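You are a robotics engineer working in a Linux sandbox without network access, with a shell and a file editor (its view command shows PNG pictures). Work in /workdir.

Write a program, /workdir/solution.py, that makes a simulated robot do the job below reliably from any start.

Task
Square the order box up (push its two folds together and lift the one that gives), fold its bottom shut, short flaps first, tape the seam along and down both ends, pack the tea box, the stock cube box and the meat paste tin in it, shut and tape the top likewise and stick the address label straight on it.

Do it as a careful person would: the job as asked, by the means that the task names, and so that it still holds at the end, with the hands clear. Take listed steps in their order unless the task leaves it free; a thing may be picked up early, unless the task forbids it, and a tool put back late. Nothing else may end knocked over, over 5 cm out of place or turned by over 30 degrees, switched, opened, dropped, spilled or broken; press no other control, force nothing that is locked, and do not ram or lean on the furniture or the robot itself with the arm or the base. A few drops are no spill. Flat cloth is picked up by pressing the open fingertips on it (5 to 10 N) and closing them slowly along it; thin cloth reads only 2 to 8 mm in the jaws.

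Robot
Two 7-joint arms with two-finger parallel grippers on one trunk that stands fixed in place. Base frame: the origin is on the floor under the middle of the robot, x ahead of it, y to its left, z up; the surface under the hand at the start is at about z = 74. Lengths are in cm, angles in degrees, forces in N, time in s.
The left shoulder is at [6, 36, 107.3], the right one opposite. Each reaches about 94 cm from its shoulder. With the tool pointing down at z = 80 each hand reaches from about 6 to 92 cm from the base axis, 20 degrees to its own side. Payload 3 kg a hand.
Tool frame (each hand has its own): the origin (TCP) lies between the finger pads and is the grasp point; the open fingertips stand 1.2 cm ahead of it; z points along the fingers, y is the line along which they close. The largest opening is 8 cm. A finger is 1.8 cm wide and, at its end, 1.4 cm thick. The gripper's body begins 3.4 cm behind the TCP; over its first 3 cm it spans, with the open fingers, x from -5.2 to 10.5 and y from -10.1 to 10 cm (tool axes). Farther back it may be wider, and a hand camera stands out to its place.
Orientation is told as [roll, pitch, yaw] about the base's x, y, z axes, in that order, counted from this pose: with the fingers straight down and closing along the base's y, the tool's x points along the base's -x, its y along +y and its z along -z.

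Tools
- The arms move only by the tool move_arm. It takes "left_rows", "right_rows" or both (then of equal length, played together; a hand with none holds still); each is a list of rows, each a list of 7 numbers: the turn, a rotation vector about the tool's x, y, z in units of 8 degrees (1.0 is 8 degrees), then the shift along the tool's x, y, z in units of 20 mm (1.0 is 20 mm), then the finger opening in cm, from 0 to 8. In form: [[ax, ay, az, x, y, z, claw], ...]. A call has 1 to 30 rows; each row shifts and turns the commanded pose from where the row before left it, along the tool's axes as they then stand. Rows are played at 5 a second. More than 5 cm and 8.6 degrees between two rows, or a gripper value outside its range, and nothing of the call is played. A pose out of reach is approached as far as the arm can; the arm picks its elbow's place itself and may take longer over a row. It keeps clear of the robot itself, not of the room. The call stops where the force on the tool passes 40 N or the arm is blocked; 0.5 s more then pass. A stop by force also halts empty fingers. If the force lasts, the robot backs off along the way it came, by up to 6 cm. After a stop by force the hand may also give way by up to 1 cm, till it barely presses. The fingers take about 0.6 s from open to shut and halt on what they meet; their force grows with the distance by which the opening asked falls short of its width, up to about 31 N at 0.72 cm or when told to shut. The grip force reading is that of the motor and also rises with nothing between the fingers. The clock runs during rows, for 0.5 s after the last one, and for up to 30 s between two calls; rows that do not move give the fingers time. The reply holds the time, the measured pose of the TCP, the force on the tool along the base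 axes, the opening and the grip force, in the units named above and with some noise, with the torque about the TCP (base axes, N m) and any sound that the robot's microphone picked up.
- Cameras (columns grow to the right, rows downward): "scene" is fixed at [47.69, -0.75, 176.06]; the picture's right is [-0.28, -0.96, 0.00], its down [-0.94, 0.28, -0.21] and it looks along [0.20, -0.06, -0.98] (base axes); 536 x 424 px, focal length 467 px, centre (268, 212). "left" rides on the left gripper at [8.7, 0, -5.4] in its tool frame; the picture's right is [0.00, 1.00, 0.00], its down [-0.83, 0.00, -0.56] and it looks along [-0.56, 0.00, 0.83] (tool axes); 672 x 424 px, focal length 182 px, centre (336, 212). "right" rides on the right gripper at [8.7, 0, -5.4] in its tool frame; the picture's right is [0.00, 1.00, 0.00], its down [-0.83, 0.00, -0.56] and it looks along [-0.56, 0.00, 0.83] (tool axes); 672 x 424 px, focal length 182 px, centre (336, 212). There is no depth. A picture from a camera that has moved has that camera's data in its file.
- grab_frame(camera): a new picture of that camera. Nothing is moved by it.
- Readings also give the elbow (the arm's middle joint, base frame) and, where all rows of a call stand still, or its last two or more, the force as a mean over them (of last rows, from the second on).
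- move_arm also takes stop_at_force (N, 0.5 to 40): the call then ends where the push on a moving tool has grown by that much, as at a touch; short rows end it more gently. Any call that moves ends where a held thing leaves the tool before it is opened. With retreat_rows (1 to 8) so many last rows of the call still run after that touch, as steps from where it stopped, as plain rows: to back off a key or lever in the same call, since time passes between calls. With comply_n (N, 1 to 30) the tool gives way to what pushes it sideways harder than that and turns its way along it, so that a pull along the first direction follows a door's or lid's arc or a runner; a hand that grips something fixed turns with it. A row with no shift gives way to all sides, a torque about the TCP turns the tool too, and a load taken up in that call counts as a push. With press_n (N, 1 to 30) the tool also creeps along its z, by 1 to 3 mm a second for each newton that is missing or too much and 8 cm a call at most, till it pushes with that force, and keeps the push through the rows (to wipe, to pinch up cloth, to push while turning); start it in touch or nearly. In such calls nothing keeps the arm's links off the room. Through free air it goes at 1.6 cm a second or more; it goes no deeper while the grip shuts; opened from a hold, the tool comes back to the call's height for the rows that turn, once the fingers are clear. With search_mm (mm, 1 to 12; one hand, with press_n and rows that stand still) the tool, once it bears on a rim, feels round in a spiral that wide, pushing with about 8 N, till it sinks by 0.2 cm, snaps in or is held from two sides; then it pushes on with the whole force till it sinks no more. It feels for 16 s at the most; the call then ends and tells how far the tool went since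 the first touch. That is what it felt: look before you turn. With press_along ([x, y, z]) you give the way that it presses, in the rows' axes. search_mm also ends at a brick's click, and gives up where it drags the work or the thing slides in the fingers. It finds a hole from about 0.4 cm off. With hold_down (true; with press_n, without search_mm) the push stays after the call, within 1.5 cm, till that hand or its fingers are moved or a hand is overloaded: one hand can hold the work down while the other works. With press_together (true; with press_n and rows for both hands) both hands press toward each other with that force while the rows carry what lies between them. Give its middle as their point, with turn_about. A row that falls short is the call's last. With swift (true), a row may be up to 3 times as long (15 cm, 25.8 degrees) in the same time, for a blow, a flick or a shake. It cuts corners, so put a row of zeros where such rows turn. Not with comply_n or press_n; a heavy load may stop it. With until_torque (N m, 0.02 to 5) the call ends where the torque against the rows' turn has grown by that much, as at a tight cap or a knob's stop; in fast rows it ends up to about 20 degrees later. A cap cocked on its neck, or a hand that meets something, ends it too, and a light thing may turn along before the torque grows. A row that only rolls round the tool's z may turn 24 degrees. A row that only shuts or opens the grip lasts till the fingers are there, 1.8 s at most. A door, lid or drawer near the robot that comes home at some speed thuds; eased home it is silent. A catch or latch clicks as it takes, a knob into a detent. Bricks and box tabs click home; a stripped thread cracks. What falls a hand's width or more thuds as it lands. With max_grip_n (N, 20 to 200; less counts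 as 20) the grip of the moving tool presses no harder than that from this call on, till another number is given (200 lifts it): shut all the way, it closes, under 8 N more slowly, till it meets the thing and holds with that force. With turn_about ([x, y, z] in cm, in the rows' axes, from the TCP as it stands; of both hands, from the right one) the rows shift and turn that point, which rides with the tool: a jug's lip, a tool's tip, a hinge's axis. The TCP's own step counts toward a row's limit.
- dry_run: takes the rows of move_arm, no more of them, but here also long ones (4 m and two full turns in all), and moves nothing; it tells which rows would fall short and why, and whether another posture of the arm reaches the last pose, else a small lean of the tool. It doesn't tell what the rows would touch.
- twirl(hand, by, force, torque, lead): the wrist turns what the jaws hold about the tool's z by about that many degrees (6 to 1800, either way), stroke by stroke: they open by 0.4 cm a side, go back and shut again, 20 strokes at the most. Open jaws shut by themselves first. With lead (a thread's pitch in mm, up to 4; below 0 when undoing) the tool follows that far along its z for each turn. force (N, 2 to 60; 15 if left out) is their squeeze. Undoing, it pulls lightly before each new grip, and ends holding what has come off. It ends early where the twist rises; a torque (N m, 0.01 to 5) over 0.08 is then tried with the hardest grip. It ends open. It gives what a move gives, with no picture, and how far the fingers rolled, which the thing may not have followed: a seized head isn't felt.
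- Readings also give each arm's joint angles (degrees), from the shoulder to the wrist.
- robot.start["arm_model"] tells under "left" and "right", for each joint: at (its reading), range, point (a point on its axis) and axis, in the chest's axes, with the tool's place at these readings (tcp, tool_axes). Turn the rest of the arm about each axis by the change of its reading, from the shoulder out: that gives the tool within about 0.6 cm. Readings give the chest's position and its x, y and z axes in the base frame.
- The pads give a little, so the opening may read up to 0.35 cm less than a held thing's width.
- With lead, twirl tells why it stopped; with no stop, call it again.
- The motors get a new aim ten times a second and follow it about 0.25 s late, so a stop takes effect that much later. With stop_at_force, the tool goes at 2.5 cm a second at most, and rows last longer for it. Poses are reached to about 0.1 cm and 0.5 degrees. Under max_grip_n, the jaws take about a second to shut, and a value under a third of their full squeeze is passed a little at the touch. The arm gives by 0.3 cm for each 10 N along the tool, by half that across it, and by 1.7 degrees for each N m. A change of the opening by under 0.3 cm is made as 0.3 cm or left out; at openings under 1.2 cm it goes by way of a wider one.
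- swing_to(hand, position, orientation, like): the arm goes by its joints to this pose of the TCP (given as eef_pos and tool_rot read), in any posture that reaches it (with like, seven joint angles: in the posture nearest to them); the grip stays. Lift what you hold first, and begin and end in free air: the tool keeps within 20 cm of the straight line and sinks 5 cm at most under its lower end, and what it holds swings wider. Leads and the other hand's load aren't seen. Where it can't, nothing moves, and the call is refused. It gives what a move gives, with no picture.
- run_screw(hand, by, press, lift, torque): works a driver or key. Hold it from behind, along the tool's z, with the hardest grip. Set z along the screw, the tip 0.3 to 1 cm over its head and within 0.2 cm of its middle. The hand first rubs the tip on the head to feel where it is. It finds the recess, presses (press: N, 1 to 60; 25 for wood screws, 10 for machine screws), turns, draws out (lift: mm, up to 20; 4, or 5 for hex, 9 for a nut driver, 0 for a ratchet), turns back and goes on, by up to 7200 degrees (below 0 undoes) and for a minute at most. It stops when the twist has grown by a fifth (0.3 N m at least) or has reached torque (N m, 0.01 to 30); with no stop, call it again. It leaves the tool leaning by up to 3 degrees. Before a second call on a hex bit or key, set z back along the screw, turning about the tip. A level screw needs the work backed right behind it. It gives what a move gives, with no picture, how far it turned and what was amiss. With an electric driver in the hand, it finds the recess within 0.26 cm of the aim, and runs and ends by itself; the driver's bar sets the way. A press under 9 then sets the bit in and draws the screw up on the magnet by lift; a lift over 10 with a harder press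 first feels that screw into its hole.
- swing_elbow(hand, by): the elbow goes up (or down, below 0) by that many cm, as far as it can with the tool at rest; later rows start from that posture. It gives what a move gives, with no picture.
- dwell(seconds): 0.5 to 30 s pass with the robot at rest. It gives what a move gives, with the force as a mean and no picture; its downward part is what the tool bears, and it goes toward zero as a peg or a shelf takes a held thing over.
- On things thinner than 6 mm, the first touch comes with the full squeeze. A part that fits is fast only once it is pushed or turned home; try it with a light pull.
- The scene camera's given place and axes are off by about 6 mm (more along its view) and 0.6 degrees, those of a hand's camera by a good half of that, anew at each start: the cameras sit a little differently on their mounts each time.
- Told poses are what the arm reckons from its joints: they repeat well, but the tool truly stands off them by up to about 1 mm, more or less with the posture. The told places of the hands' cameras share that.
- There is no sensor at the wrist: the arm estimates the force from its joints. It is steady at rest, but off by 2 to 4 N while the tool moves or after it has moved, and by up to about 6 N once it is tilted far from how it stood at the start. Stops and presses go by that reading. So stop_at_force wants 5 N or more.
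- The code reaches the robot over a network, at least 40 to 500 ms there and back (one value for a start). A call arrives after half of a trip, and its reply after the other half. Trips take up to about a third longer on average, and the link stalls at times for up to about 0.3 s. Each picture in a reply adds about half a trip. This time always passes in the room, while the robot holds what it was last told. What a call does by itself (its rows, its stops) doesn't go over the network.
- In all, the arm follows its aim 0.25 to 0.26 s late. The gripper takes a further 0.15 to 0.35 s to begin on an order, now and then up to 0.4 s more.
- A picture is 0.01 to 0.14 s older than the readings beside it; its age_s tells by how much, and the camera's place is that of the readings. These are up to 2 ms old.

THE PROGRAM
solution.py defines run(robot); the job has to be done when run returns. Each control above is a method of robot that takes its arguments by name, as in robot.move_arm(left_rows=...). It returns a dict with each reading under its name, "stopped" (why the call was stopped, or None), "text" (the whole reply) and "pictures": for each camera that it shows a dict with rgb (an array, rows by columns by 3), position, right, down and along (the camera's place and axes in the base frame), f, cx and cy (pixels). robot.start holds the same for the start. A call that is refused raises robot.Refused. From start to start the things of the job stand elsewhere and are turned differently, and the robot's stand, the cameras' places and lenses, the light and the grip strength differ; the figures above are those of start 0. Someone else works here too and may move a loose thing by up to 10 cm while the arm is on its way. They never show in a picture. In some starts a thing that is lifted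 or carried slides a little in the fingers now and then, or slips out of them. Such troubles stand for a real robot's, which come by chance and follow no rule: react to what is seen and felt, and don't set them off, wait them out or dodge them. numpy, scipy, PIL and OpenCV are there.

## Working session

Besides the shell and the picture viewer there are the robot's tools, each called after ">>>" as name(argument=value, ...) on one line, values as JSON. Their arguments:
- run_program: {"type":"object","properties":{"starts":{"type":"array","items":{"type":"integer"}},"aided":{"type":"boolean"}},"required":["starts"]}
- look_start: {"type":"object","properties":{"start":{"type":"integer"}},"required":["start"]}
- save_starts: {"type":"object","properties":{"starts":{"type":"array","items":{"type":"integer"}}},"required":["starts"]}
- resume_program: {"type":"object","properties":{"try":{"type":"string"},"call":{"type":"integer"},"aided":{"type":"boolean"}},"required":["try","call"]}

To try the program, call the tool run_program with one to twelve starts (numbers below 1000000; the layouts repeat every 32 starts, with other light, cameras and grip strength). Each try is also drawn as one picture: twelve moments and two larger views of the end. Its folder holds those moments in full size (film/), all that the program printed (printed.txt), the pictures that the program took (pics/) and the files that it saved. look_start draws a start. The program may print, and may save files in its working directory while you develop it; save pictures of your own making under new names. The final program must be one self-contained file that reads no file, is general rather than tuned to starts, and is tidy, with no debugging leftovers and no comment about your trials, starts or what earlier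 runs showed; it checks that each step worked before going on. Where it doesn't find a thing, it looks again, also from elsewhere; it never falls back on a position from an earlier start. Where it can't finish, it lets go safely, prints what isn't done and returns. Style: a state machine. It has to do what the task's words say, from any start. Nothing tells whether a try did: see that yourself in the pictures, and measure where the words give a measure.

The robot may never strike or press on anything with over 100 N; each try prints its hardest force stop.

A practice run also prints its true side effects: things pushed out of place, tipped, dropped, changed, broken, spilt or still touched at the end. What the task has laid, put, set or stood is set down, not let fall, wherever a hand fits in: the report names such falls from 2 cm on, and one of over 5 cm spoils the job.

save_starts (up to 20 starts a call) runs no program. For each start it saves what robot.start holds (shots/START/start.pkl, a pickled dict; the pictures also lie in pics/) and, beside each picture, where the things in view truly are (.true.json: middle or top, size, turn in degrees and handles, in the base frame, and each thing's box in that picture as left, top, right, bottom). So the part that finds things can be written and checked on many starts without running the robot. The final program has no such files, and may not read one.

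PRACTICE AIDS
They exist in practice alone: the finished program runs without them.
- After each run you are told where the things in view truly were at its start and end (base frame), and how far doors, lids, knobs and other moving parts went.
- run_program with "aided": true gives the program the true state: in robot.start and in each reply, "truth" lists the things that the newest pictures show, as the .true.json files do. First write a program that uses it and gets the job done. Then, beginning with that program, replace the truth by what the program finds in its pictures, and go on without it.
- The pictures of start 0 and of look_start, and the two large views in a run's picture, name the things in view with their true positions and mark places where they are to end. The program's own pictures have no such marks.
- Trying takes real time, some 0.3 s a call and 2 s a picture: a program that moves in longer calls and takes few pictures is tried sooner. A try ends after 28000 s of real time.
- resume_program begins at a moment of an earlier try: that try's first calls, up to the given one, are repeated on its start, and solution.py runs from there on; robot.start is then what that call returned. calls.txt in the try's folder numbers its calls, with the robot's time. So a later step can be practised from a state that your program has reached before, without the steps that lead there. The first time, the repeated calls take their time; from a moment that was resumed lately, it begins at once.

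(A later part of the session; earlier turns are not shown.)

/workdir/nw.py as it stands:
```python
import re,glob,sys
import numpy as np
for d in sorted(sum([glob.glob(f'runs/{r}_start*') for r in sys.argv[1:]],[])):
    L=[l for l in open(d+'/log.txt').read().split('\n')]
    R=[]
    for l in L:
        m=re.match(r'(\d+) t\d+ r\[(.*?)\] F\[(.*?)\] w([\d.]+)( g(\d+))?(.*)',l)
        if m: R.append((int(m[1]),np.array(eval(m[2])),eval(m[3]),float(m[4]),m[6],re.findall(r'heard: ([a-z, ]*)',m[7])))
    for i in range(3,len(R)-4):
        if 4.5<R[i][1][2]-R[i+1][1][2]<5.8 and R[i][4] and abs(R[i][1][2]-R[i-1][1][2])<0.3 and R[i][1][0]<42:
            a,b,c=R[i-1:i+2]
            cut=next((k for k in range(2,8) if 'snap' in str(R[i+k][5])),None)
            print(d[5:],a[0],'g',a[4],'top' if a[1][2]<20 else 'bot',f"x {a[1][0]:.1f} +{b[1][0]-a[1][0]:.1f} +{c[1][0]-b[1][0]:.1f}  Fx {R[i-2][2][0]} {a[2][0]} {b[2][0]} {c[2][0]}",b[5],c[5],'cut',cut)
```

>>> run_program(starts=[128,129,130,131,132,133,134,135,136,137,138,139], aided=true)

```text
start 128: the program ran to its end; ended at 879 s after 447 calls; force stops 0; side effects: none; picture: runs/100_start128/film.png
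truly, at the start (base frame, cm): order box middle [66.7, -2.2, 74.2], turned -97.0 degrees; tea box middle [49.4, 14.6, 76.0], turned -91.0 degrees; order box inside top [62.3, -1.6, 82.8], turned -97.0 degrees; stock cube box middle [72.5, -39.1, 75.4], turned 44.0 degrees; meat paste tin middle [61.5, -39.4, 75.9], turned 167.0 degrees; address label middle [55.6, 28.2, 81.5], turned -74.0 degrees; label feeder middle [58.1, 28.9, 77.7], turned -74.0 degrees; order box left bottom flap middle [58.2, 2.5, 74.9], turned to 0.0 degrees (shut 90.0, open 0.0); order box right bottom flap middle [55.1, -21.3, 74.5], turned to -0.0 degrees (shut 90.0, open 0.0); order box left wall middle [67.1, 1.3, 74.9], turned to 2.0 degrees (shut 90.0, open 0.0); order box right wall middle [64.0, -22.5, 74.5], turned to 2.0 degrees (shut 90.0, open 0.0); order box back bottom flap middle [55.2, -17.8, 75.2], turned to 0.0 degrees (shut 90.0, open 0.0); order box back wall middle [64.5, -19.0, 75.2], turned to 178.0 degrees (shut 90.0, open 0.0); order box front bottom flap middle [57.4, -1.0, 74.2], turned to 0.0 degrees (shut 90.0, open 0.0); order box right top flap middle [72.9, -23.7, 74.5], turned to -0.0 degrees (shut 90.0, open 0.0); order box left top flap middle [76.0, 0.2, 74.9], turned to 0.0 degrees (shut 90.0, open 0.0)
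truly, at the end (base frame, cm): order box middle [59.5, -16.3, 79.2], turned 170.0 degrees; address label middle [62.1, -3.6, 84.5], turned -101.0 degrees; order box front top flap middle [60.2, -12.1, 84.3], turned to 90.1 degrees (shut 90.0, open 0.0); order box back top flap middle [61.1, -3.3, 84.3], turned to 90.3 degrees (shut 90.0, open 0.0); order box right top flap middle [52.9, -6.2, 83.8], turned to 90.9 degrees (shut 90.0, open 0.0); order box back wall middle [61.8, 0.9, 79.2], turned to 92.2 degrees (shut 90.0, open 0.0); order box right wall middle [48.7, -5.7, 79.2], turned to 87.8 degrees (shut 90.0, open 0.0); label feeder middle [58.1, 28.9, 77.7], turned -74.0 degrees; order box left top flap middle [68.4, -9.2, 83.6], turned to 93.7 degrees (shut 90.0, open 0.0)
truly, parts that move: order box left bottom flap turns from 90 (shut) to 0 (open) degrees: 0 at the start, 0 to 152.1 on the way, 89.7 at the end; order box right bottom flap turns from 90 (shut) to 0 (open) degrees: -0 at the start, -0 to 165.9 on the way, 89.7 at the end; order box left wall turns from 90 (shut) to 0 (open) degrees: 2 at the start, 2 to 132.3 on the way, 87.8 at the end; order box right wall turns from 90 (shut) to 0 (open) degrees: 2 at the start, 2 to 132.3 on the way, 87.8 at the end; order box back bottom flap turns from 90 (shut) to 0 (open) degrees: 0 at the start, -0.5 to 90.4 on the way, 90 at the end; order box back wall turns from 90 (shut) to 0 (open) degrees: 178 at the start, 47.7 to 178 on the way, 92.2 at the end; order box front bottom flap turns from 90 (shut) to 0 (open) degrees: 0 at the start, -0.5 to 90.4 on the way, 90 at the end; order box right top flap turns from 90 (shut) to 0 (open) degrees: -0 at the start, -0 to 156.8 on the way, 90.9 at the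 end
The order is packed, taped and labelled.

start 129: the program ran to its end; ended at 885 s after 483 calls; force stops 0; side effects: none; picture: runs/100_start129/film.png
truly, at the start (base frame, cm): order box middle [73.4, 3.7, 74.2], turned -93.0 degrees; tea box middle [72.0, 21.3, 76.0], turned -172.0 degrees; order box inside top [68.9, 3.9, 82.8], turned -93.0 degrees; stock cube box middle [82.9, -30.7, 75.4], turned -84.0 degrees; meat paste tin middle [61.4, -29.2, 75.9], turned -83.0 degrees; address label middle [67.2, 33.9, 81.5], turned -52.0 degrees; label feeder middle [69.2, 35.5, 77.7], turned -52.0 degrees; order box back bottom flap middle [63.0, -12.7, 75.2], turned to 0.0 degrees (shut 90.0, open 0.0); order box right wall middle [72.2, -16.8, 74.5], turned to 2.0 degrees (shut 90.0, open 0.0); order box back wall middle [72.4, -13.3, 75.2], turned to 178.0 degrees (shut 90.0, open 0.0); order box left bottom flap middle [64.6, 7.7, 74.9], turned to 0.0 degrees (shut 90.0, open 0.0); order box back top flap middle [81.8, -13.8, 75.2], turned to 0.0 degrees (shut 90.0, open 0.0); order box front bottom flap middle [64.0, 4.2, 74.2], turned to 0.0 degrees (shut 90.0, open 0.0); order box left wall middle [73.6, 7.2, 74.9], turned to 2.0 degrees (shut 90.0, open 0.0); red tape gun middle [84.7, -45.1, 76.9], turned 4.0 degrees; order box left top flap middle [82.6, 6.7, 74.9], turned to 0.0 degrees (shut 90.0, open 0.0)
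truly, at the end (base frame, cm): order box middle [60.2, -15.7, 79.2], turned 173.0 degrees; address label middle [62.7, -2.5, 84.5], turned -97.0 degrees; order box back top flap middle [61.4, -2.7, 84.3], turned to 90.3 degrees (shut 90.0, open 0.0); order box front top flap middle [60.7, -11.4, 84.3], turned to 90.2 degrees (shut 90.0, open 0.0); order box right top flap middle [53.2, -6.1, 83.8], turned to 92.1 degrees (shut 90.0, open 0.0); order box back wall middle [61.9, 1.6, 79.2], turned to 91.2 degrees (shut 90.0, open 0.0); order box right wall middle [48.9, -5.6, 79.2], turned to 88.8 degrees (shut 90.0, open 0.0)
truly, parts that move: order box back bottom flap turns from 90 (shut) to 0 (open) degrees: 0 at the start, -1.5 to 90.6 on the way, 90 at the end; order box right wall turns from 90 (shut) to 0 (open) degrees: 2 at the start, 2 to 133.1 on the way, 88.8 at the end; order box back wall turns from 90 (shut) to 0 (open) degrees: 178 at the start, 46.9 to 178 on the way, 91.2 at the end; order box left bottom flap turns from 90 (shut) to 0 (open) degrees: 0 at the start, 0 to 146 on the way, 89.7 at the end; order box back top flap turns from 90 (shut) to 0 (open) degrees: 0 at the start, -1.2 to 90.4 on the way, 90.3 at the end; order box front bottom flap turns from 90 (shut) to 0 (open) degrees: 0 at the start, -1.4 to 90.3 on the way, 90 at the end; order box left wall turns from 90 (shut) to 0 (open) degrees: 2 at the start, 2 to 133.1 on the way, 88.8 at the end; order box left top flap turns from 90 (shut) to 0 (open) degrees: 0 at the start, -1.7 to 161.9 on the way, 93 at the end
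The order is packed, taped and labelled.

start 130: the program ran to its end; ended at 1041 s after 475 calls; force stops 0; side effects: none; picture: runs/100_start130/film.png
truly, at the start (base frame, cm): tea box middle [62.3, 26.2, 76.0], turned -25.0 degrees; order box inside top [61.6, 3.0, 82.8], turned -78.0 degrees; stock cube box middle [71.2, -34.9, 75.4], turned -179.0 degrees; meat paste tin middle [55.9, -30.9, 75.9], turned -151.0 degrees; address label middle [80.3, 27.4, 81.5], turned -104.0 degrees; order box back bottom flap middle [60.2, -14.7, 75.2], turned to 0.0 degrees (shut 90.0, open 0.0); order box back wall middle [69.4, -12.8, 75.2], turned to 178.0 degrees (shut 90.0, open 0.0); order box left bottom flap middle [56.5, 5.5, 74.9], turned to 0.0 degrees (shut 90.0, open 0.0); order box left wall middle [65.3, 7.3, 74.9], turned to 2.0 degrees (shut 90.0, open 0.0); order box front bottom flap middle [56.8, 2.0, 74.2], turned to 0.0 degrees (shut 90.0, open 0.0); order box left top flap middle [74.1, 9.1, 74.9], turned to 0.0 degrees (shut 90.0, open 0.0); order box back top flap middle [78.6, -10.9, 75.2], turned to 0.0 degrees (shut 90.0, open 0.0); red tape gun middle [70.3, -52.6, 76.9], turned 16.0 degrees; order box front top flap middle [75.2, 5.7, 74.2], turned to 0.0 degrees (shut 90.0, open 0.0); label feeder middle [82.8, 26.7, 77.7], turned -104.0 degrees
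truly, at the end (base frame, cm): order box middle [60.3, -17.3, 79.2], turned 168.0 degrees; address label middle [63.6, -4.7, 84.5], turned -103.0 degrees; order box front top flap middle [61.2, -13.1, 84.3], turned to 90.2 degrees (shut 90.0, open 0.0); order box right top flap middle [54.3, -7.0, 83.9], turned to 90.0 degrees (shut 90.0, open 0.0); order box back top flap middle [62.7, -4.4, 84.3], turned to 90.2 degrees (shut 90.0, open 0.0); order box right wall middle [50.1, -6.2, 79.2], turned to 88.8 degrees (shut 90.0, open 0.0); order box back wall middle [63.6, -0.2, 79.2], turned to 91.2 degrees (shut 90.0, open 0.0); order box left top flap middle [69.7, -10.5, 83.2], turned to 99.9 degrees (shut 90.0, open 0.0)
truly, parts that move: order box back bottom flap turns from 90 (shut) to 0 (open) degrees: 0 at the start, 0 to 90.4 on the way, 90 at the end; order box back wall turns from 90 (shut) to 0 (open) degrees: 178 at the start, 47.9 to 178 on the way, 91.2 at the end; order box left bottom flap turns from 90 (shut) to 0 (open) degrees: 0 at the start, 0 to 157.4 on the way, 89.7 at the end; order box left wall turns from 90 (shut) to 0 (open) degrees: 2 at the start, 2 to 132.1 on the way, 88.8 at the end; order box front bottom flap turns from 90 (shut) to 0 (open) degrees: 0 at the start, 0 to 90.4 on the way, 90 at the end; order box left top flap turns from 90 (shut) to 0 (open) degrees: 0 at the start, 0 to 172 on the way, 99.9 at the end; order box back top flap turns from 90 (shut) to 0 (open) degrees: 0 at the start, 0 to 90.3 on the way, 90.2 at the end; order box front top flap turns from 90 (shut) to 0 (open) degrees: 0 at the start, -1.1 to 90.4 on the way, 90.2 at the end
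The order is packed, taped and labelled.

start 131: the program ran to its end; ended at 968 s after 468 calls; force stops 0; side effects: none; picture: runs/100_start131/film.png
truly, at the start (base frame, cm): order box middle [58.6, -5.2, 74.2], turned -84.0 degrees; tea box middle [54.5, 20.3, 76.0], turned 1.0 degrees; order box inside top [54.2, -5.7, 82.8], turned -84.0 degrees; stock cube box middle [69.7, -36.7, 75.4], turned 3.0 degrees; meat paste tin middle [54.3, -42.4, 75.9], turned 104.0 degrees; address label middle [81.0, 15.6, 81.5], turned -84.0 degrees; order box right bottom flap middle [52.0, -26.6, 74.5], turned to -0.0 degrees (shut 90.0, open 0.0); order box right wall middle [61.0, -25.6, 74.5], turned to 2.0 degrees (shut 90.0, open 0.0); order box back bottom flap middle [51.2, -23.1, 75.2], turned to 0.0 degrees (shut 90.0, open 0.0); order box back wall middle [60.6, -22.1, 75.2], turned to 178.0 degrees (shut 90.0, open 0.0); order box back top flap middle [69.9, -21.0, 75.2], turned to 0.0 degrees (shut 90.0, open 0.0); order box left wall middle [58.2, -1.7, 74.9], turned to 2.0 degrees (shut 90.0, open 0.0); red tape gun middle [66.1, -59.2, 76.9], turned -5.0 degrees; order box left bottom flap middle [49.3, -2.7, 74.9], turned to 0.0 degrees (shut 90.0, open 0.0); order box left top flap middle [67.2, -0.7, 74.9], turned to 0.0 degrees (shut 90.0, open 0.0); label feeder middle [83.6, 15.9, 77.7], turned -84.0 degrees
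truly, at the end (base frame, cm): order box middle [60.4, -18.1, 79.2], turned 166.0 degrees; address label middle [64.2, -5.4, 84.5], turned -104.0 degrees; order box front top flap middle [61.4, -13.9, 84.3], turned to 90.1 degrees (shut 90.0, open 0.0); order box right top flap middle [54.6, -7.8, 83.9], turned to 90.0 degrees (shut 90.0, open 0.0); order box back top flap middle [63.1, -5.4, 84.3], turned to 90.2 degrees (shut 90.0, open 0.0); order box right wall middle [50.4, -6.8, 79.2], turned to 88.9 degrees (shut 90.0, open 0.0); order box back wall middle [64.1, -1.2, 79.2], turned to 91.1 degrees (shut 90.0, open 0.0); order box left top flap middle [70.0, -11.6, 83.2], turned to 99.9 degrees (shut 90.0, open 0.0)
truly, parts that move: order box right bottom flap turns from 90 (shut) to 0 (open) degrees: -0 at the start, -0 to 161.5 on the way, 89.7 at the end; order box right wall turns from 90 (shut) to 0 (open) degrees: 2 at the start, 2 to 132.3 on the way, 88.9 at the end; order box back bottom flap turns from 90 (shut) to 0 (open) degrees: 0 at the start, -0.1 to 90.5 on the way, 90 at the end; order box back wall turns from 90 (shut) to 0 (open) degrees: 178 at the start, 47.7 to 178 on the way, 91.1 at the end; order box back top flap turns from 90 (shut) to 0 (open) degrees: 0 at the start, 0 to 90.3 on the way, 90.2 at the end; order box left wall turns from 90 (shut) to 0 (open) degrees: 2 at the start, 2 to 132.3 on the way, 88.9 at the end; order box left bottom flap turns from 90 (shut) to 0 (open) degrees: 0 at the start, 0 to 162.6 on the way, 89.7 at the end; order box left top flap turns from 90 (shut) to 0 (open) degrees: 0 at the start, -0.1 to 172 on the way, 99.9 at the end
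The order is packed, taped and labelled.

start 132: the program ran to its end; ended at 831 s after 458 calls; force stops 0; side effects: none; picture: runs/100_start132/film.png
truly, at the start (base frame, cm): order box middle [60.1, -8.7, 74.2], turned -77.0 degrees; tea box middle [53.5, 12.3, 76.0], turned -19.0 degrees; order box inside top [55.7, -9.6, 82.8], turned -77.0 degrees; stock cube box middle [68.9, -40.1, 75.4], turned 12.0 degrees; meat paste tin middle [49.7, -42.1, 75.9], turned -101.0 degrees; address label middle [73.6, 16.9, 81.5], turned -88.0 degrees; order box left wall middle [59.3, -5.2, 74.9], turned to 2.0 degrees (shut 90.0, open 0.0); order box left bottom flap middle [50.6, -7.2, 74.9], turned to 0.0 degrees (shut 90.0, open 0.0); label feeder middle [76.2, 16.9, 77.7], turned -88.0 degrees; order box left top flap middle [68.1, -3.3, 74.9], turned to 0.0 degrees (shut 90.0, open 0.0); order box front bottom flap middle [50.9, -10.7, 74.2], turned to 0.0 degrees (shut 90.0, open 0.0); order box front top flap middle [69.3, -6.6, 74.2], turned to 0.0 degrees (shut 90.0, open 0.0); order box back bottom flap middle [54.7, -27.3, 75.2], turned to 0.0 degrees (shut 90.0, open 0.0); order box back wall middle [63.8, -25.2, 75.2], turned to 178.0 degrees (shut 90.0, open 0.0); red tape gun middle [64.8, -57.7, 76.9], turned -5.0 degrees; order box back top flap middle [73.0, -23.2, 75.2], turned to 0.0 degrees (shut 90.0, open 0.0)
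truly, at the end (base frame, cm): order box middle [60.5, -18.6, 79.2], turned 167.0 degrees; address label middle [64.8, -5.9, 84.5], turned -104.0 degrees; order box front top flap middle [61.5, -14.3, 84.3], turned to 90.2 degrees (shut 90.0, open 0.0); order box right top flap middle [54.7, -8.2, 83.9], turned to 90.0 degrees (shut 90.0, open 0.0); order box back top flap middle [63.2, -5.8, 84.3], turned to 90.3 degrees (shut 90.0, open 0.0); order box right wall middle [50.5, -7.2, 79.2], turned to 88.7 degrees (shut 90.0, open 0.0); order box back wall middle [64.2, -1.6, 79.2], turned to 91.3 degrees (shut 90.0, open 0.0); order box left top flap middle [70.1, -12.0, 83.3], turned to 98.5 degrees (shut 90.0, open 0.0); label feeder middle [76.2, 16.9, 77.7], turned -88.0 degrees
truly, parts that move: order box left wall turns from 90 (shut) to 0 (open) degrees: 2 at the start, 2 to 131.9 on the way, 88.7 at the end; order box left bottom flap turns from 90 (shut) to 0 (open) degrees: 0 at the start, 0 to 153.3 on the way, 89.7 at the end; order box left top flap turns from 90 (shut) to 0 (open) degrees: 0 at the start, 0 to 171.6 on the way, 98.5 at the end; order box front bottom flap turns from 90 (shut) to 0 (open) degrees: 0 at the start, -1.5 to 90.4 on the way, 90 at the end; order box front top flap turns from 90 (shut) to 0 (open) degrees: 0 at the start, -0.8 to 90.4 on the way, 90.2 at the end; order box back bottom flap turns from 90 (shut) to 0 (open) degrees: 0 at the start, -1.5 to 90.3 on the way, 90 at the end; order box back wall turns from 90 (shut) to 0 (open) degrees: 178 at the start, 48.1 to 178 on the way, 91.3 at the end; order box back top flap turns from 90 (shut) to 0 (open) degrees: 0 at the start, -0.3 to 90.3 on the way, 90.3 at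 the end
The order is packed, taped and labelled.

start 133: the program ran to its end; ended at 932 s after 529 calls; force stops 0; side effects: none; picture: runs/100_start133/film.png
truly, at the start (base frame, cm): tea box middle [76.8, 41.4, 76.0], turned 133.0 degrees; order box inside top [65.8, 2.8, 82.8], turned -81.0 degrees; stock cube box middle [82.4, -30.4, 75.4], turned 27.0 degrees; meat paste tin middle [66.6, -32.1, 75.9], turned -68.0 degrees; address label middle [71.6, 24.6, 81.5], turned -78.0 degrees; order box back bottom flap middle [63.6, -14.7, 75.2], turned to 0.0 degrees (shut 90.0, open 0.0); order box left bottom flap middle [60.8, 5.6, 74.9], turned to 0.0 degrees (shut 90.0, open 0.0); order box right bottom flap middle [64.6, -18.1, 74.5], turned to -0.0 degrees (shut 90.0, open 0.0); label feeder middle [74.1, 25.2, 77.7], turned -78.0 degrees; order box front bottom flap middle [60.9, 2.1, 74.2], turned to 0.0 degrees (shut 90.0, open 0.0); order box left wall middle [69.6, 7.0, 74.9], turned to 2.0 degrees (shut 90.0, open 0.0); order box back wall middle [72.9, -13.2, 75.2], turned to 178.0 degrees (shut 90.0, open 0.0); order box right wall middle [73.4, -16.7, 74.5], turned to 2.0 degrees (shut 90.0, open 0.0); order box left top flap middle [78.5, 8.4, 74.9], turned to 0.0 degrees (shut 90.0, open 0.0); order box front top flap middle [79.5, 5.0, 74.2], turned to 0.0 degrees (shut 90.0, open 0.0); order box back top flap middle [82.1, -11.8, 75.2], turned to 0.0 degrees (shut 90.0, open 0.0)
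truly, at the end (base frame, cm): order box middle [60.7, -16.0, 79.2], turned 167.0 degrees; address label middle [65.1, -3.9, 84.5], turned -105.0 degrees; order box front top flap middle [61.7, -11.8, 84.3], turned to 90.1 degrees (shut 90.0, open 0.0); order box right top flap middle [54.9, -5.6, 83.9], turned to 90.0 degrees (shut 90.0, open 0.0); order box back top flap middle [63.4, -3.2, 84.3], turned to 90.3 degrees (shut 90.0, open 0.0); order box right wall middle [50.7, -4.7, 79.2], turned to 88.8 degrees (shut 90.0, open 0.0); order box back wall middle [64.4, 1.0, 79.2], turned to 91.2 degrees (shut 90.0, open 0.0); order box left top flap middle [70.2, -9.4, 83.3], turned to 98.0 degrees (shut 90.0, open 0.0); label feeder middle [74.2, 25.2, 77.7], turned -78.0 degrees
truly, parts that move: order box back bottom flap turns from 90 (shut) to 0 (open) degrees: 0 at the start, 0 to 90.3 on the way, 90 at the end; order box left bottom flap turns from 90 (shut) to 0 (open) degrees: 0 at the start, 0 to 159.4 on the way, 89.7 at the end; order box right bottom flap turns from 90 (shut) to 0 (open) degrees: -0 at the start, -0 to 157.5 on the way, 89.7 at the end; order box front bottom flap turns from 90 (shut) to 0 (open) degrees: 0 at the start, 0 to 90.3 on the way, 90 at the end; order box left wall turns from 90 (shut) to 0 (open) degrees: 2 at the start, 2 to 132.7 on the way, 88.8 at the end; order box back wall turns from 90 (shut) to 0 (open) degrees: 178 at the start, 47.3 to 178 on the way, 91.2 at the end; order box right wall turns from 90 (shut) to 0 (open) degrees: 2 at the start, 2 to 132.7 on the way, 88.8 at the end; order box left top flap turns from 90 (shut) to 0 (open) degrees: 0 at the start, 0 to 171.5 on the way, 98 at the end
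pack: the stock cube box slipped from the jaws
tape: the tape gun slipped from the jaws
The order is packed, taped and labelled.

start 134: the program ran to its end; ended at 960 s after 457 calls; force stops 0; side effects: none; picture: runs/100_start134/film.png
truly, at the start (base frame, cm): order box middle [63.8, 9.2, 74.2], turned -94.0 degrees; tea box middle [52.8, 44.2, 76.0], turned -25.0 degrees; order box inside top [59.4, 9.5, 82.8], turned -94.0 degrees; stock cube box middle [62.1, -28.2, 75.4], turned 156.0 degrees; meat paste tin middle [53.3, -22.1, 75.9], turned -85.0 degrees; address label middle [72.5, 41.3, 81.5], turned -117.0 degrees; order box right bottom flap middle [53.3, -10.6, 74.5], turned to -0.0 degrees (shut 90.0, open 0.0); order box back bottom flap middle [53.2, -7.1, 75.2], turned to 0.0 degrees (shut 90.0, open 0.0); order box right wall middle [62.3, -11.3, 74.5], turned to 2.0 degrees (shut 90.0, open 0.0); order box left bottom flap middle [55.1, 13.4, 74.9], turned to 0.0 degrees (shut 90.0, open 0.0); order box back wall middle [62.6, -7.8, 75.2], turned to 178.0 degrees (shut 90.0, open 0.0); order box front bottom flap middle [54.5, 9.9, 74.2], turned to 0.0 degrees (shut 90.0, open 0.0); order box left wall middle [64.1, 12.7, 74.9], turned to 2.0 degrees (shut 90.0, open 0.0); order box right top flap middle [71.3, -11.9, 74.5], turned to -0.0 degrees (shut 90.0, open 0.0); order box back top flap middle [71.9, -8.5, 75.2], turned to 0.0 degrees (shut 90.0, open 0.0); label feeder middle [74.8, 40.1, 77.7], turned -117.0 degrees
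truly, at the end (base frame, cm): order box middle [60.7, -17.9, 79.2], turned 167.0 degrees; address label middle [64.5, -5.4, 84.5], turned -103.0 degrees; order box right top flap middle [54.8, -7.6, 83.9], turned to 90.0 degrees (shut 90.0, open 0.0); order box front top flap middle [61.6, -13.7, 84.3], turned to 90.1 degrees (shut 90.0, open 0.0); order box back top flap middle [63.3, -5.1, 84.3], turned to 90.2 degrees (shut 90.0, open 0.0); order box right wall middle [50.6, -6.7, 79.2], turned to 88.8 degrees (shut 90.0, open 0.0); order box back wall middle [64.2, -0.9, 79.2], turned to 91.2 degrees (shut 90.0, open 0.0)
truly, parts that move: order box right bottom flap turns from 90 (shut) to 0 (open) degrees: -0 at the start, -0 to 158.1 on the way, 89.7 at the end; order box back bottom flap turns from 90 (shut) to 0 (open) degrees: 0 at the start, 0 to 90.3 on the way, 90 at the end; order box right wall turns from 90 (shut) to 0 (open) degrees: 2 at the start, 2 to 133 on the way, 88.8 at the end; order box left bottom flap turns from 90 (shut) to 0 (open) degrees: 0 at the start, 0 to 162.3 on the way, 89.7 at the end; order box back wall turns from 90 (shut) to 0 (open) degrees: 178 at the start, 47 to 178 on the way, 91.2 at the end; order box front bottom flap turns from 90 (shut) to 0 (open) degrees: 0 at the start, 0 to 90.4 on the way, 90 at the end; order box left wall turns from 90 (shut) to 0 (open) degrees: 2 at the start, 2 to 133 on the way, 88.8 at the end; order box right top flap turns from 90 (shut) to 0 (open) degrees: -0 at the start, -0 to 137.6 on the way, 90 at the end
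The order is packed, taped and labelled.

start 135: the program ran to its end; ended at 933 s after 461 calls; force stops 0; side effects: none; picture: runs/100_start135/film.png
truly, at the start (base frame, cm): order box middle [70.2, -9.1, 74.2], turned -83.0 degrees; tea box middle [72.1, 8.7, 76.0], turned -6.0 degrees; order box inside top [65.7, -9.7, 82.8], turned -83.0 degrees; stock cube box middle [66.3, -42.8, 75.4], turned 24.0 degrees; meat paste tin middle [55.2, -36.8, 75.9], turned -89.0 degrees; address label middle [86.1, 17.7, 81.5], turned -82.0 degrees; order box left bottom flap middle [60.8, -6.8, 74.9], turned to 0.0 degrees (shut 90.0, open 0.0); order box back bottom flap middle [63.0, -27.2, 75.2], turned to 0.0 degrees (shut 90.0, open 0.0); order box left wall middle [69.7, -5.6, 74.9], turned to 2.0 degrees (shut 90.0, open 0.0); order box back wall middle [72.4, -26.0, 75.2], turned to 178.0 degrees (shut 90.0, open 0.0); order box front bottom flap middle [60.9, -10.3, 74.2], turned to 0.0 degrees (shut 90.0, open 0.0); order box left top flap middle [78.6, -4.5, 74.9], turned to 0.0 degrees (shut 90.0, open 0.0); order box back top flap middle [81.7, -24.8, 75.2], turned to 0.0 degrees (shut 90.0, open 0.0); label feeder middle [88.7, 18.0, 77.7], turned -82.0 degrees; order box front top flap middle [79.5, -7.9, 74.2], turned to 0.0 degrees (shut 90.0, open 0.0); red tape gun middle [74.1, -58.3, 76.9], turned -9.0 degrees
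truly, at the end (base frame, cm): order box middle [60.9, -16.7, 79.2], turned 168.0 degrees; address label middle [63.7, -3.9, 84.5], turned -103.0 degrees; order box front top flap middle [61.8, -12.5, 84.3], turned to 90.1 degrees (shut 90.0, open 0.0); order box right top flap middle [54.7, -6.3, 83.7], turned to 92.6 degrees (shut 90.0, open 0.0); order box back top flap middle [63.0, -3.8, 84.3], turned to 90.3 degrees (shut 90.0, open 0.0); order box right wall middle [50.5, -5.5, 79.2], turned to 87.7 degrees (shut 90.0, open 0.0); order box back wall middle [63.9, 0.4, 79.2], turned to 92.2 degrees (shut 90.0, open 0.0); order box left top flap middle [70.1, -10.0, 83.7], turned to 92.5 degrees (shut 90.0, open 0.0)
truly, parts that move: order box left bottom flap turns from 90 (shut) to 0 (open) degrees: 0 at the start, 0 to 160.6 on the way, 89.7 at the end; order box back bottom flap turns from 90 (shut) to 0 (open) degrees: 0 at the start, 0 to 90.5 on the way, 90 at the end; order box left wall turns from 90 (shut) to 0 (open) degrees: 2 at the start, 2 to 132.3 on the way, 87.7 at the end; order box back wall turns from 90 (shut) to 0 (open) degrees: 178 at the start, 47.7 to 178 on the way, 92.2 at the end; order box front bottom flap turns from 90 (shut) to 0 (open) degrees: 0 at the start, 0 to 90.5 on the way, 90 at the end; order box left top flap turns from 90 (shut) to 0 (open) degrees: 0 at the start, 0 to 158.5 on the way, 92.5 at the end; order box back top flap turns from 90 (shut) to 0 (open) degrees: 0 at the start, -0.1 to 90.3 on the way, 90.3 at the end; order box front top flap turns from 90 (shut) to 0 (open) degrees: 0 at the start, -0.9 to 90.3 on the way, 90.1 at the end
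The order is packed, taped and labelled.

start 136: the program ran to its end; ended at 873 s after 509 calls; force stops 0; side effects: none; picture: runs/100_start136/film.png
truly, at the start (base frame, cm): order box middle [73.5, -10.5, 74.2], turned -90.0 degrees; tea box middle [64.7, 9.7, 76.0], turned -168.0 degrees; order box inside top [69.0, -10.5, 82.8], turned -90.0 degrees; stock cube box middle [82.0, -43.8, 75.4], turned 167.0 degrees; meat paste tin middle [65.0, -44.1, 75.9], turned 93.0 degrees; address label middle [79.5, 18.0, 81.5], turned -90.0 degrees; label feeder middle [82.1, 18.0, 77.7], turned -90.0 degrees; order box left bottom flap middle [64.5, -7.0, 74.9], turned to 0.0 degrees (shut 90.0, open 0.0); order box left wall middle [73.5, -7.0, 74.9], turned to 2.0 degrees (shut 90.0, open 0.0); order box front bottom flap middle [64.1, -10.5, 74.2], turned to 0.0 degrees (shut 90.0, open 0.0); order box left top flap middle [82.5, -7.0, 74.9], turned to 0.0 degrees (shut 90.0, open 0.0); order box back bottom flap middle [64.1, -27.5, 75.2], turned to 0.0 degrees (shut 90.0, open 0.0); order box right bottom flap middle [64.5, -31.0, 74.5], turned to -0.0 degrees (shut 90.0, open 0.0); order box front top flap middle [82.9, -10.5, 74.2], turned to 0.0 degrees (shut 90.0, open 0.0); order box right wall middle [73.5, -31.0, 74.5], turned to 2.0 degrees (shut 90.0, open 0.0); order box back wall middle [73.5, -27.5, 75.2], turned to 178.0 degrees (shut 90.0, open 0.0)
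truly, at the end (base frame, cm): order box middle [60.9, -16.9, 79.2], turned 175.0 degrees; address label middle [62.8, -3.9, 84.5], turned -95.0 degrees; order box back top flap middle [61.5, -3.8, 84.3], turned to 90.3 degrees (shut 90.0, open 0.0); order box front top flap middle [61.3, -12.6, 84.3], turned to 90.1 degrees (shut 90.0, open 0.0); order box right top flap middle [53.6, -7.3, 83.8], turned to 92.0 degrees (shut 90.0, open 0.0); order box back wall middle [61.9, 0.5, 79.2], turned to 92.3 degrees (shut 90.0, open 0.0); order box right wall middle [49.3, -7.0, 79.2], turned to 87.7 degrees (shut 90.0, open 0.0); order box left top flap middle [69.3, -9.1, 83.9], turned to 90.4 degrees (shut 90.0, open 0.0)
truly, parts that move: order box left bottom flap turns from 90 (shut) to 0 (open) degrees: 0 at the start, 0 to 164.2 on the way, 89.7 at the end; order box left wall turns from 90 (shut) to 0 (open) degrees: 2 at the start, 2 to 132.4 on the way, 87.7 at the end; order box front bottom flap turns from 90 (shut) to 0 (open) degrees: 0 at the start, -0.1 to 90.4 on the way, 90 at the end; order box left top flap turns from 90 (shut) to 0 (open) degrees: 0 at the start, 0 to 158.3 on the way, 90.4 at the end; order box back bottom flap turns from 90 (shut) to 0 (open) degrees: 0 at the start, 0 to 90.3 on the way, 90 at the end; order box right bottom flap turns from 90 (shut) to 0 (open) degrees: -0 at the start, -0 to 160 on the way, 89.7 at the end; order box front top flap turns from 90 (shut) to 0 (open) degrees: 0 at the start, -0.5 to 90.3 on the way, 90.1 at the end; order box right wall turns from 90 (shut) to 0 (open) degrees: 2 at the start, 2 to 132.4 on the way, 87.7 at the end
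The order is packed, taped and labelled.

start 137: the program ran to its end; ended at 791 s after 463 calls; force stops 0; side effects: none; picture: runs/100_start137/film.png
truly, at the start (base frame, cm): tea box middle [64.5, 25.8, 76.0], turned 159.0 degrees; order box inside top [64.4, 5.9, 82.8], turned -87.0 degrees; stock cube box middle [80.6, -26.5, 75.4], turned 6.0 degrees; meat paste tin middle [61.0, -27.3, 75.9], turned -90.0 degrees; address label middle [81.2, 32.4, 81.5], turned -59.0 degrees; order box right bottom flap middle [60.7, -14.7, 74.5], turned to -0.0 degrees (shut 90.0, open 0.0); order box back bottom flap middle [60.2, -11.3, 75.2], turned to 0.0 degrees (shut 90.0, open 0.0); order box left bottom flap middle [59.7, 9.2, 74.9], turned to 0.0 degrees (shut 90.0, open 0.0); order box right wall middle [69.7, -14.4, 74.5], turned to 2.0 degrees (shut 90.0, open 0.0); order box back wall middle [69.6, -10.8, 75.2], turned to 178.0 degrees (shut 90.0, open 0.0); order box left wall middle [68.7, 9.6, 74.9], turned to 2.0 degrees (shut 90.0, open 0.0); order box front bottom flap middle [59.4, 5.7, 74.2], turned to 0.0 degrees (shut 90.0, open 0.0); red tape gun middle [70.9, -40.2, 76.9], turned -4.0 degrees; label feeder middle [83.4, 33.7, 77.7], turned -59.0 degrees; order box left top flap middle [77.6, 10.0, 74.9], turned to 0.0 degrees (shut 90.0, open 0.0); order box right top flap middle [78.7, -14.0, 74.5], turned to -0.0 degrees (shut 90.0, open 0.0)
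truly, at the end (base frame, cm): order box middle [59.0, -15.9, 79.2], turned 170.0 degrees; address label middle [61.9, -3.2, 84.5], turned -102.0 degrees; order box right top flap middle [52.5, -5.7, 83.9], turned to 90.0 degrees (shut 90.0, open 0.0); order box back top flap middle [60.7, -3.0, 84.3], turned to 90.3 degrees (shut 90.0, open 0.0); order box front top flap middle [59.8, -11.6, 84.3], turned to 90.1 degrees (shut 90.0, open 0.0); order box back wall middle [61.5, 1.3, 79.2], turned to 92.2 degrees (shut 90.0, open 0.0); order box right wall middle [48.3, -5.1, 79.2], turned to 87.8 degrees (shut 90.0, open 0.0); order box left top flap middle [68.0, -8.9, 83.8], turned to 92.0 degrees (shut 90.0, open 0.0); red tape gun middle [71.2, -39.9, 76.9], turned -4.0 degrees
truly, parts that move: order box right bottom flap turns from 90 (shut) to 0 (open) degrees: -0 at the start, -0 to 163.1 on the way, 89.7 at the end; order box back bottom flap turns from 90 (shut) to 0 (open) degrees: 0 at the start, -1.5 to 90.4 on the way, 90 at the end; order box left bottom flap turns from 90 (shut) to 0 (open) degrees: 0 at the start, 0 to 151.1 on the way, 89.7 at the end; order box right wall turns from 90 (shut) to 0 (open) degrees: 2 at the start, 2 to 132.7 on the way, 87.8 at the end; order box back wall turns from 90 (shut) to 0 (open) degrees: 178 at the start, 47.3 to 178 on the way, 92.2 at the end; order box left wall turns from 90 (shut) to 0 (open) degrees: 2 at the start, 2 to 132.7 on the way, 87.8 at the end; order box front bottom flap turns from 90 (shut) to 0 (open) degrees: 0 at the start, -1.5 to 90.3 on the way, 90 at the end; order box left top flap turns from 90 (shut) to 0 (open) degrees: 0 at the start, 0 to 160.7 on the way, 92 at the end
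The order is packed, taped and labelled.

start 138: the program ran to its end; ended at 935 s after 522 calls; force stops 0; side effects: none; picture: runs/100_start138/film.png
truly, at the start (base frame, cm): tea box middle [60.4, 22.0, 76.0], turned -101.0 degrees; order box inside top [59.0, -0.5, 82.8], turned -90.0 degrees; stock cube box middle [66.0, -36.5, 75.4], turned -4.0 degrees; meat paste tin middle [55.1, -35.9, 75.9], turned -54.0 degrees; address label middle [69.5, 28.0, 81.5], turned -90.0 degrees; order box back bottom flap middle [54.1, -17.5, 75.2], turned to 0.0 degrees (shut 90.0, open 0.0); label feeder middle [72.1, 28.0, 77.7], turned -90.0 degrees; order box left bottom flap middle [54.5, 3.0, 74.9], turned to 0.0 degrees (shut 90.0, open 0.0); order box back wall middle [63.5, -17.5, 75.2], turned to 178.0 degrees (shut 90.0, open 0.0); order box left wall middle [63.5, 3.0, 74.9], turned to 2.0 degrees (shut 90.0, open 0.0); order box front bottom flap middle [54.1, -0.5, 74.2], turned to 0.0 degrees (shut 90.0, open 0.0); red tape gun middle [66.9, -50.1, 76.9], turned 10.0 degrees; order box back top flap middle [72.9, -17.5, 75.2], turned to 0.0 degrees (shut 90.0, open 0.0); order box left top flap middle [72.5, 3.0, 74.9], turned to 0.0 degrees (shut 90.0, open 0.0)
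truly, at the end (base frame, cm): order box middle [60.3, -16.6, 79.2], turned 168.0 degrees; address label middle [63.5, -3.7, 84.5], turned -102.0 degrees; order box front top flap middle [61.2, -12.4, 84.3], turned to 90.1 degrees (shut 90.0, open 0.0); order box right top flap middle [54.3, -6.4, 83.9], turned to 90.0 degrees (shut 90.0, open 0.0); order box back top flap middle [62.7, -3.8, 84.3], turned to 90.2 degrees (shut 90.0, open 0.0); order box right wall middle [50.0, -5.6, 79.2], turned to 88.7 degrees (shut 90.0, open 0.0); order box back wall middle [63.6, 0.4, 79.2], turned to 91.3 degrees (shut 90.0, open 0.0); label feeder middle [72.1, 28.0, 77.7], turned -90.0 degrees
truly, parts that move: order box back bottom flap turns from 90 (shut) to 0 (open) degrees: 0 at the start, -1.5 to 90.3 on the way, 90 at the end; order box left bottom flap turns from 90 (shut) to 0 (open) degrees: 0 at the start, 0 to 153.7 on the way, 89.7 at the end; order box back wall turns from 90 (shut) to 0 (open) degrees: 178 at the start, 47.5 to 178 on the way, 91.3 at the end; order box left wall turns from 90 (shut) to 0 (open) degrees: 2 at the start, 2 to 132.5 on the way, 88.7 at the end; order box front bottom flap turns from 90 (shut) to 0 (open) degrees: 0 at the start, -1.5 to 90.3 on the way, 90 at the end; order box back top flap turns from 90 (shut) to 0 (open) degrees: 0 at the start, -0.5 to 90.3 on the way, 90.2 at the end; order box left top flap turns from 90 (shut) to 0 (open) degrees: 0 at the start, 0 to 172 on the way, 98.7 at the end; order box front top flap turns from 90 (shut) to 0 (open) degrees: 0 at the start, -0.8 to 90.3 on the way, 90.1 at the end
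pack: stopped in row 7 (left hand): the held thing left the tool; the commanded pose is now the measured one
The order is packed, taped and labelled.

start 139: the program ran to its end; ended at 921 s after 443 calls; force stops 0; side effects: none; picture: runs/100_start139/film.png
truly, at the start (base frame, cm): tea box middle [62.0, 28.1, 76.0], turned 120.0 degrees; order box inside top [59.2, -3.5, 82.8], turned -91.0 degrees; stock cube box middle [70.6, -36.4, 75.4], turned 149.0 degrees; meat paste tin middle [56.2, -38.4, 75.9], turned -24.0 degrees; address label middle [75.2, 21.9, 81.5], turned -112.0 degrees; order box right bottom flap middle [54.3, -23.9, 74.5], turned to -0.0 degrees (shut 90.0, open 0.0); order box back bottom flap middle [54.0, -20.4, 75.2], turned to 0.0 degrees (shut 90.0, open 0.0); order box right wall middle [63.3, -24.1, 74.5], turned to 2.0 degrees (shut 90.0, open 0.0); order box back wall middle [63.4, -20.6, 75.2], turned to 178.0 degrees (shut 90.0, open 0.0); order box back top flap middle [72.7, -20.7, 75.2], turned to 0.0 degrees (shut 90.0, open 0.0); order box left bottom flap middle [54.7, 0.1, 74.9], turned to 0.0 degrees (shut 90.0, open 0.0); order box front bottom flap middle [54.2, -3.4, 74.2], turned to 0.0 degrees (shut 90.0, open 0.0); order box left wall middle [63.7, -0.1, 74.9], turned to 2.0 degrees (shut 90.0, open 0.0); label feeder middle [77.6, 20.9, 77.7], turned -112.0 degrees; order box front top flap middle [73.0, -3.7, 74.2], turned to 0.0 degrees (shut 90.0, open 0.0); red tape gun middle [70.4, -57.2, 76.9], turned 18.0 degrees
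truly, at the end (base frame, cm): order box middle [60.5, -16.3, 79.2], turned 167.0 degrees; address label middle [63.4, -3.3, 84.5], turned -103.0 degrees; order box front top flap middle [61.5, -12.1, 84.3], turned to 90.2 degrees (shut 90.0, open 0.0); order box right top flap middle [54.5, -5.8, 83.9], turned to 90.7 degrees (shut 90.0, open 0.0); order box back top flap middle [62.8, -3.4, 84.3], turned to 90.3 degrees (shut 90.0, open 0.0); order box right wall middle [50.3, -5.0, 79.2], turned to 87.7 degrees (shut 90.0, open 0.0); order box back wall middle [63.8, 0.8, 79.2], turned to 92.3 degrees (shut 90.0, open 0.0); order box left top flap middle [69.8, -9.6, 83.5], turned to 95.4 degrees (shut 90.0, open 0.0)
truly, parts that move: order box right bottom flap turns from 90 (shut) to 0 (open) degrees: -0 at the start, -0 to 164.2 on the way, 89.7 at the end; order box back bottom flap turns from 90 (shut) to 0 (open) degrees: 0 at the start, 0 to 90.4 on the way, 90 at the end; order box right wall turns from 90 (shut) to 0 (open) degrees: 2 at the start, 2 to 132 on the way, 87.7 at the end; order box back wall turns from 90 (shut) to 0 (open) degrees: 178 at the start, 48 to 178 on the way, 92.3 at the end; order box back top flap turns from 90 (shut) to 0 (open) degrees: 0 at the start, -0.1 to 90.3 on the way, 90.3 at the end; order box left bottom flap turns from 90 (shut) to 0 (open) degrees: 0 at the start, 0 to 160.7 on the way, 89.7 at the end; order box front bottom flap turns from 90 (shut) to 0 (open) degrees: 0 at the start, 0 to 90.5 on the way, 90 at the end; order box left wall turns from 90 (shut) to 0 (open) degrees: 2 at the start, 2 to 132 on the way, 87.7 at the end
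The order is packed, taped and labelled.
```

```bash
cd /workdir; grep -c "TAPE p[0-9]* True" runs/100_*/log.txt | tr '\n' ' '; grep -h "INBOX" runs/100_*/log.txt | awk '{print $3,$6,$7,$8,$9,$10,$11}' | sort | awk '{printf "%s | ",$0} END{print ""}' | cut -c1-1800; python nw.py 100 | grep -v "\['rip\(, rip\)*\(, snap, rip\)*'\] cut [34]"; ls runs/100_start128/film; python -c "
from PIL import Image; print(Image.open('/workdir/runs/100_start128/film.png').size)"
```

```text
runs/100_start128/log.txt:2 runs/100_start129/log.txt:2 runs/100_start130/log.txt:2 runs/100_start131/log.txt:2 runs/100_start132/log.txt:2 runs/100_start133/log.txt:2 runs/100_start134/log.txt:2 runs/100_start135/log.txt:2 runs/100_start136/log.txt:2 runs/100_start137/log.txt:2 runs/100_start138/log.txt:2 runs/100_start139/log.txt:2 meat True [1.2,5.0,2.5] yaw -33 tilt 5 | meat True [1.3,5.2,2.5] yaw -36 tilt 4 | meat True [1.3,5.3,2.5] yaw -17 tilt 5 | meat True [1.3,5.4,2.5] yaw 46 tilt 5 | meat True [1.3,5.7,2.5] yaw -18 tilt 5 | meat True [1.4,5.1,2.5] yaw -6 tilt 5 | meat True [1.4,5.3,2.5] yaw -25 tilt 5 | meat True [1.4,5.3,2.5] yaw 80 tilt 5 | meat True [1.4,5.4,2.5] yaw -3 tilt 5 | meat True [1.4,5.4,2.5] yaw -40 tilt 5 | meat True [1.5,5.1,2.5] yaw 57 tilt 5 | meat True [1.5,5.4,2.5] yaw -32 tilt 5 | stock False [-0.2,-26.5,1.4] yaw -15 tilt 0 | stock False [-0.2,-26.5,1.4] yaw -15 tilt 0 | stock False [-2.8,-23.1,1.4] yaw -20 tilt 0 | stock False [-2.8,-23.1,1.4] yaw -20 tilt 0 | stock False [10.0,-24.5,1.4] yaw 12 tilt 0 | stock False [10.0,-24.5,1.4] yaw 12 tilt 0 | stock False [10.4,-24.3,1.4] yaw 12 tilt 0 | stock False [10.4,-24.3,1.4] yaw 12 tilt 0 | stock False [11.5,-28.1,1.4] yaw -22 tilt 0 | stock False [11.5,-28.1,1.4] yaw -22 tilt 0 | stock False [9.3,-23.7,1.4] yaw -13 tilt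 0 | stock False [9.3,-23.7,1.4] yaw -13 tilt 0 | stock True [-3.4,-0.3,2.1] yaw -90 tilt 8 | stock True [-3.5,-0.1,2.1] yaw -88 tilt 8 | stock True [-3.5,-0.2,2.1] yaw 90 tilt 8 | stock True [-3.6,-0.2,2.1] yaw 89 tilt 8 | stock True [-3.6,-0.3,2.1] yaw -90 tilt 9 | stock True [-3.7,-0.4,2.2] yaw 90 tilt 0 | stock True [-3.8,-0.1,2.1] yaw -89 tilt 0 | stock True [-3.8,-0.3,2.1] yaw -90 tilt 0 | stock True [-3.8,-0.5,2.1] yaw -89 tilt 0 | stock True [-3.9,-0.2,2.1] yaw -90 tilt 0 | stock True [-3.9,-0.3,2.1] yaw -90 tilt 0 | stock True [-4.0,-0.2,2.1] yaw -90 tilt 0 | tea [0.5,26.8,2.0] yaw 64 tilt 0  | tea [0.5,26.8,2.0] yaw 64 tilt 0  | tea [1.8,-3.0,2.6] yaw -90 tilt 5  | tea [1.8,-3.0,2.6] yaw -90 tilt 5  | tea [1.9,-2.9,2.6] yaw -89 tilt 5  | tea [1.9,-2.9,2.6] yaw -90 tilt 5  | tea [1.9,-2.9,2.6] yaw
100_start128 144 g 40 bot x 32.1 +1.3 +0.2  Fx 2 2 -2 -4 ['rip'] ['rip'] cut 5
100_start129 160 g 23 bot x 31.9 +0.9 +0.2  Fx -2 -2 -4 -7 ['rip'] ['rip'] cut 7
100_start129 382 g 23 top x 32.0 +0.8 +0.1  Fx -4 -2 -4 -8 [] ['rip, rip, snap, rip'] cut 7
100_start133 153 g 44 bot x 32.0 +1.0 +0.2  Fx -1 0 -2 -7 [] ['rip, rip'] cut 7
100_start135 145 g 43 bot x 31.4 +1.1 +0.2  Fx -1 0 -5 -7 ['rip'] ['rip'] cut 7
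100_start136 153 g 38 bot x 34.5 +0.7 +0.1  Fx -2 -1 -2 -7 [] ['rip'] cut 7
100_start137 365 g 38 top x 31.8 +0.9 +0.1  Fx 1 2 -1 -5 [] ['rip, rip, snap, rip'] cut 7
100_start138 425 g 38 top x 31.6 +0.9 +0.0  Fx 2 2 -2 -7 ['rip'] ['rip, snap, rip'] cut 5
100_start139 348 g 27 top x 31.9 +0.8 +0.1  Fx 2 2 -3 -5 ['rip'] ['rip, snap, rip'] cut 7
00_0s.png
01_34s.png
02_64s.png
03_105s.png
04_151s.png
05_195s.png
06_280s.png
07_351s.png
08_492s.png
09_679s.png
10_754s.png
11_879s.png
(1280, 1000)
```

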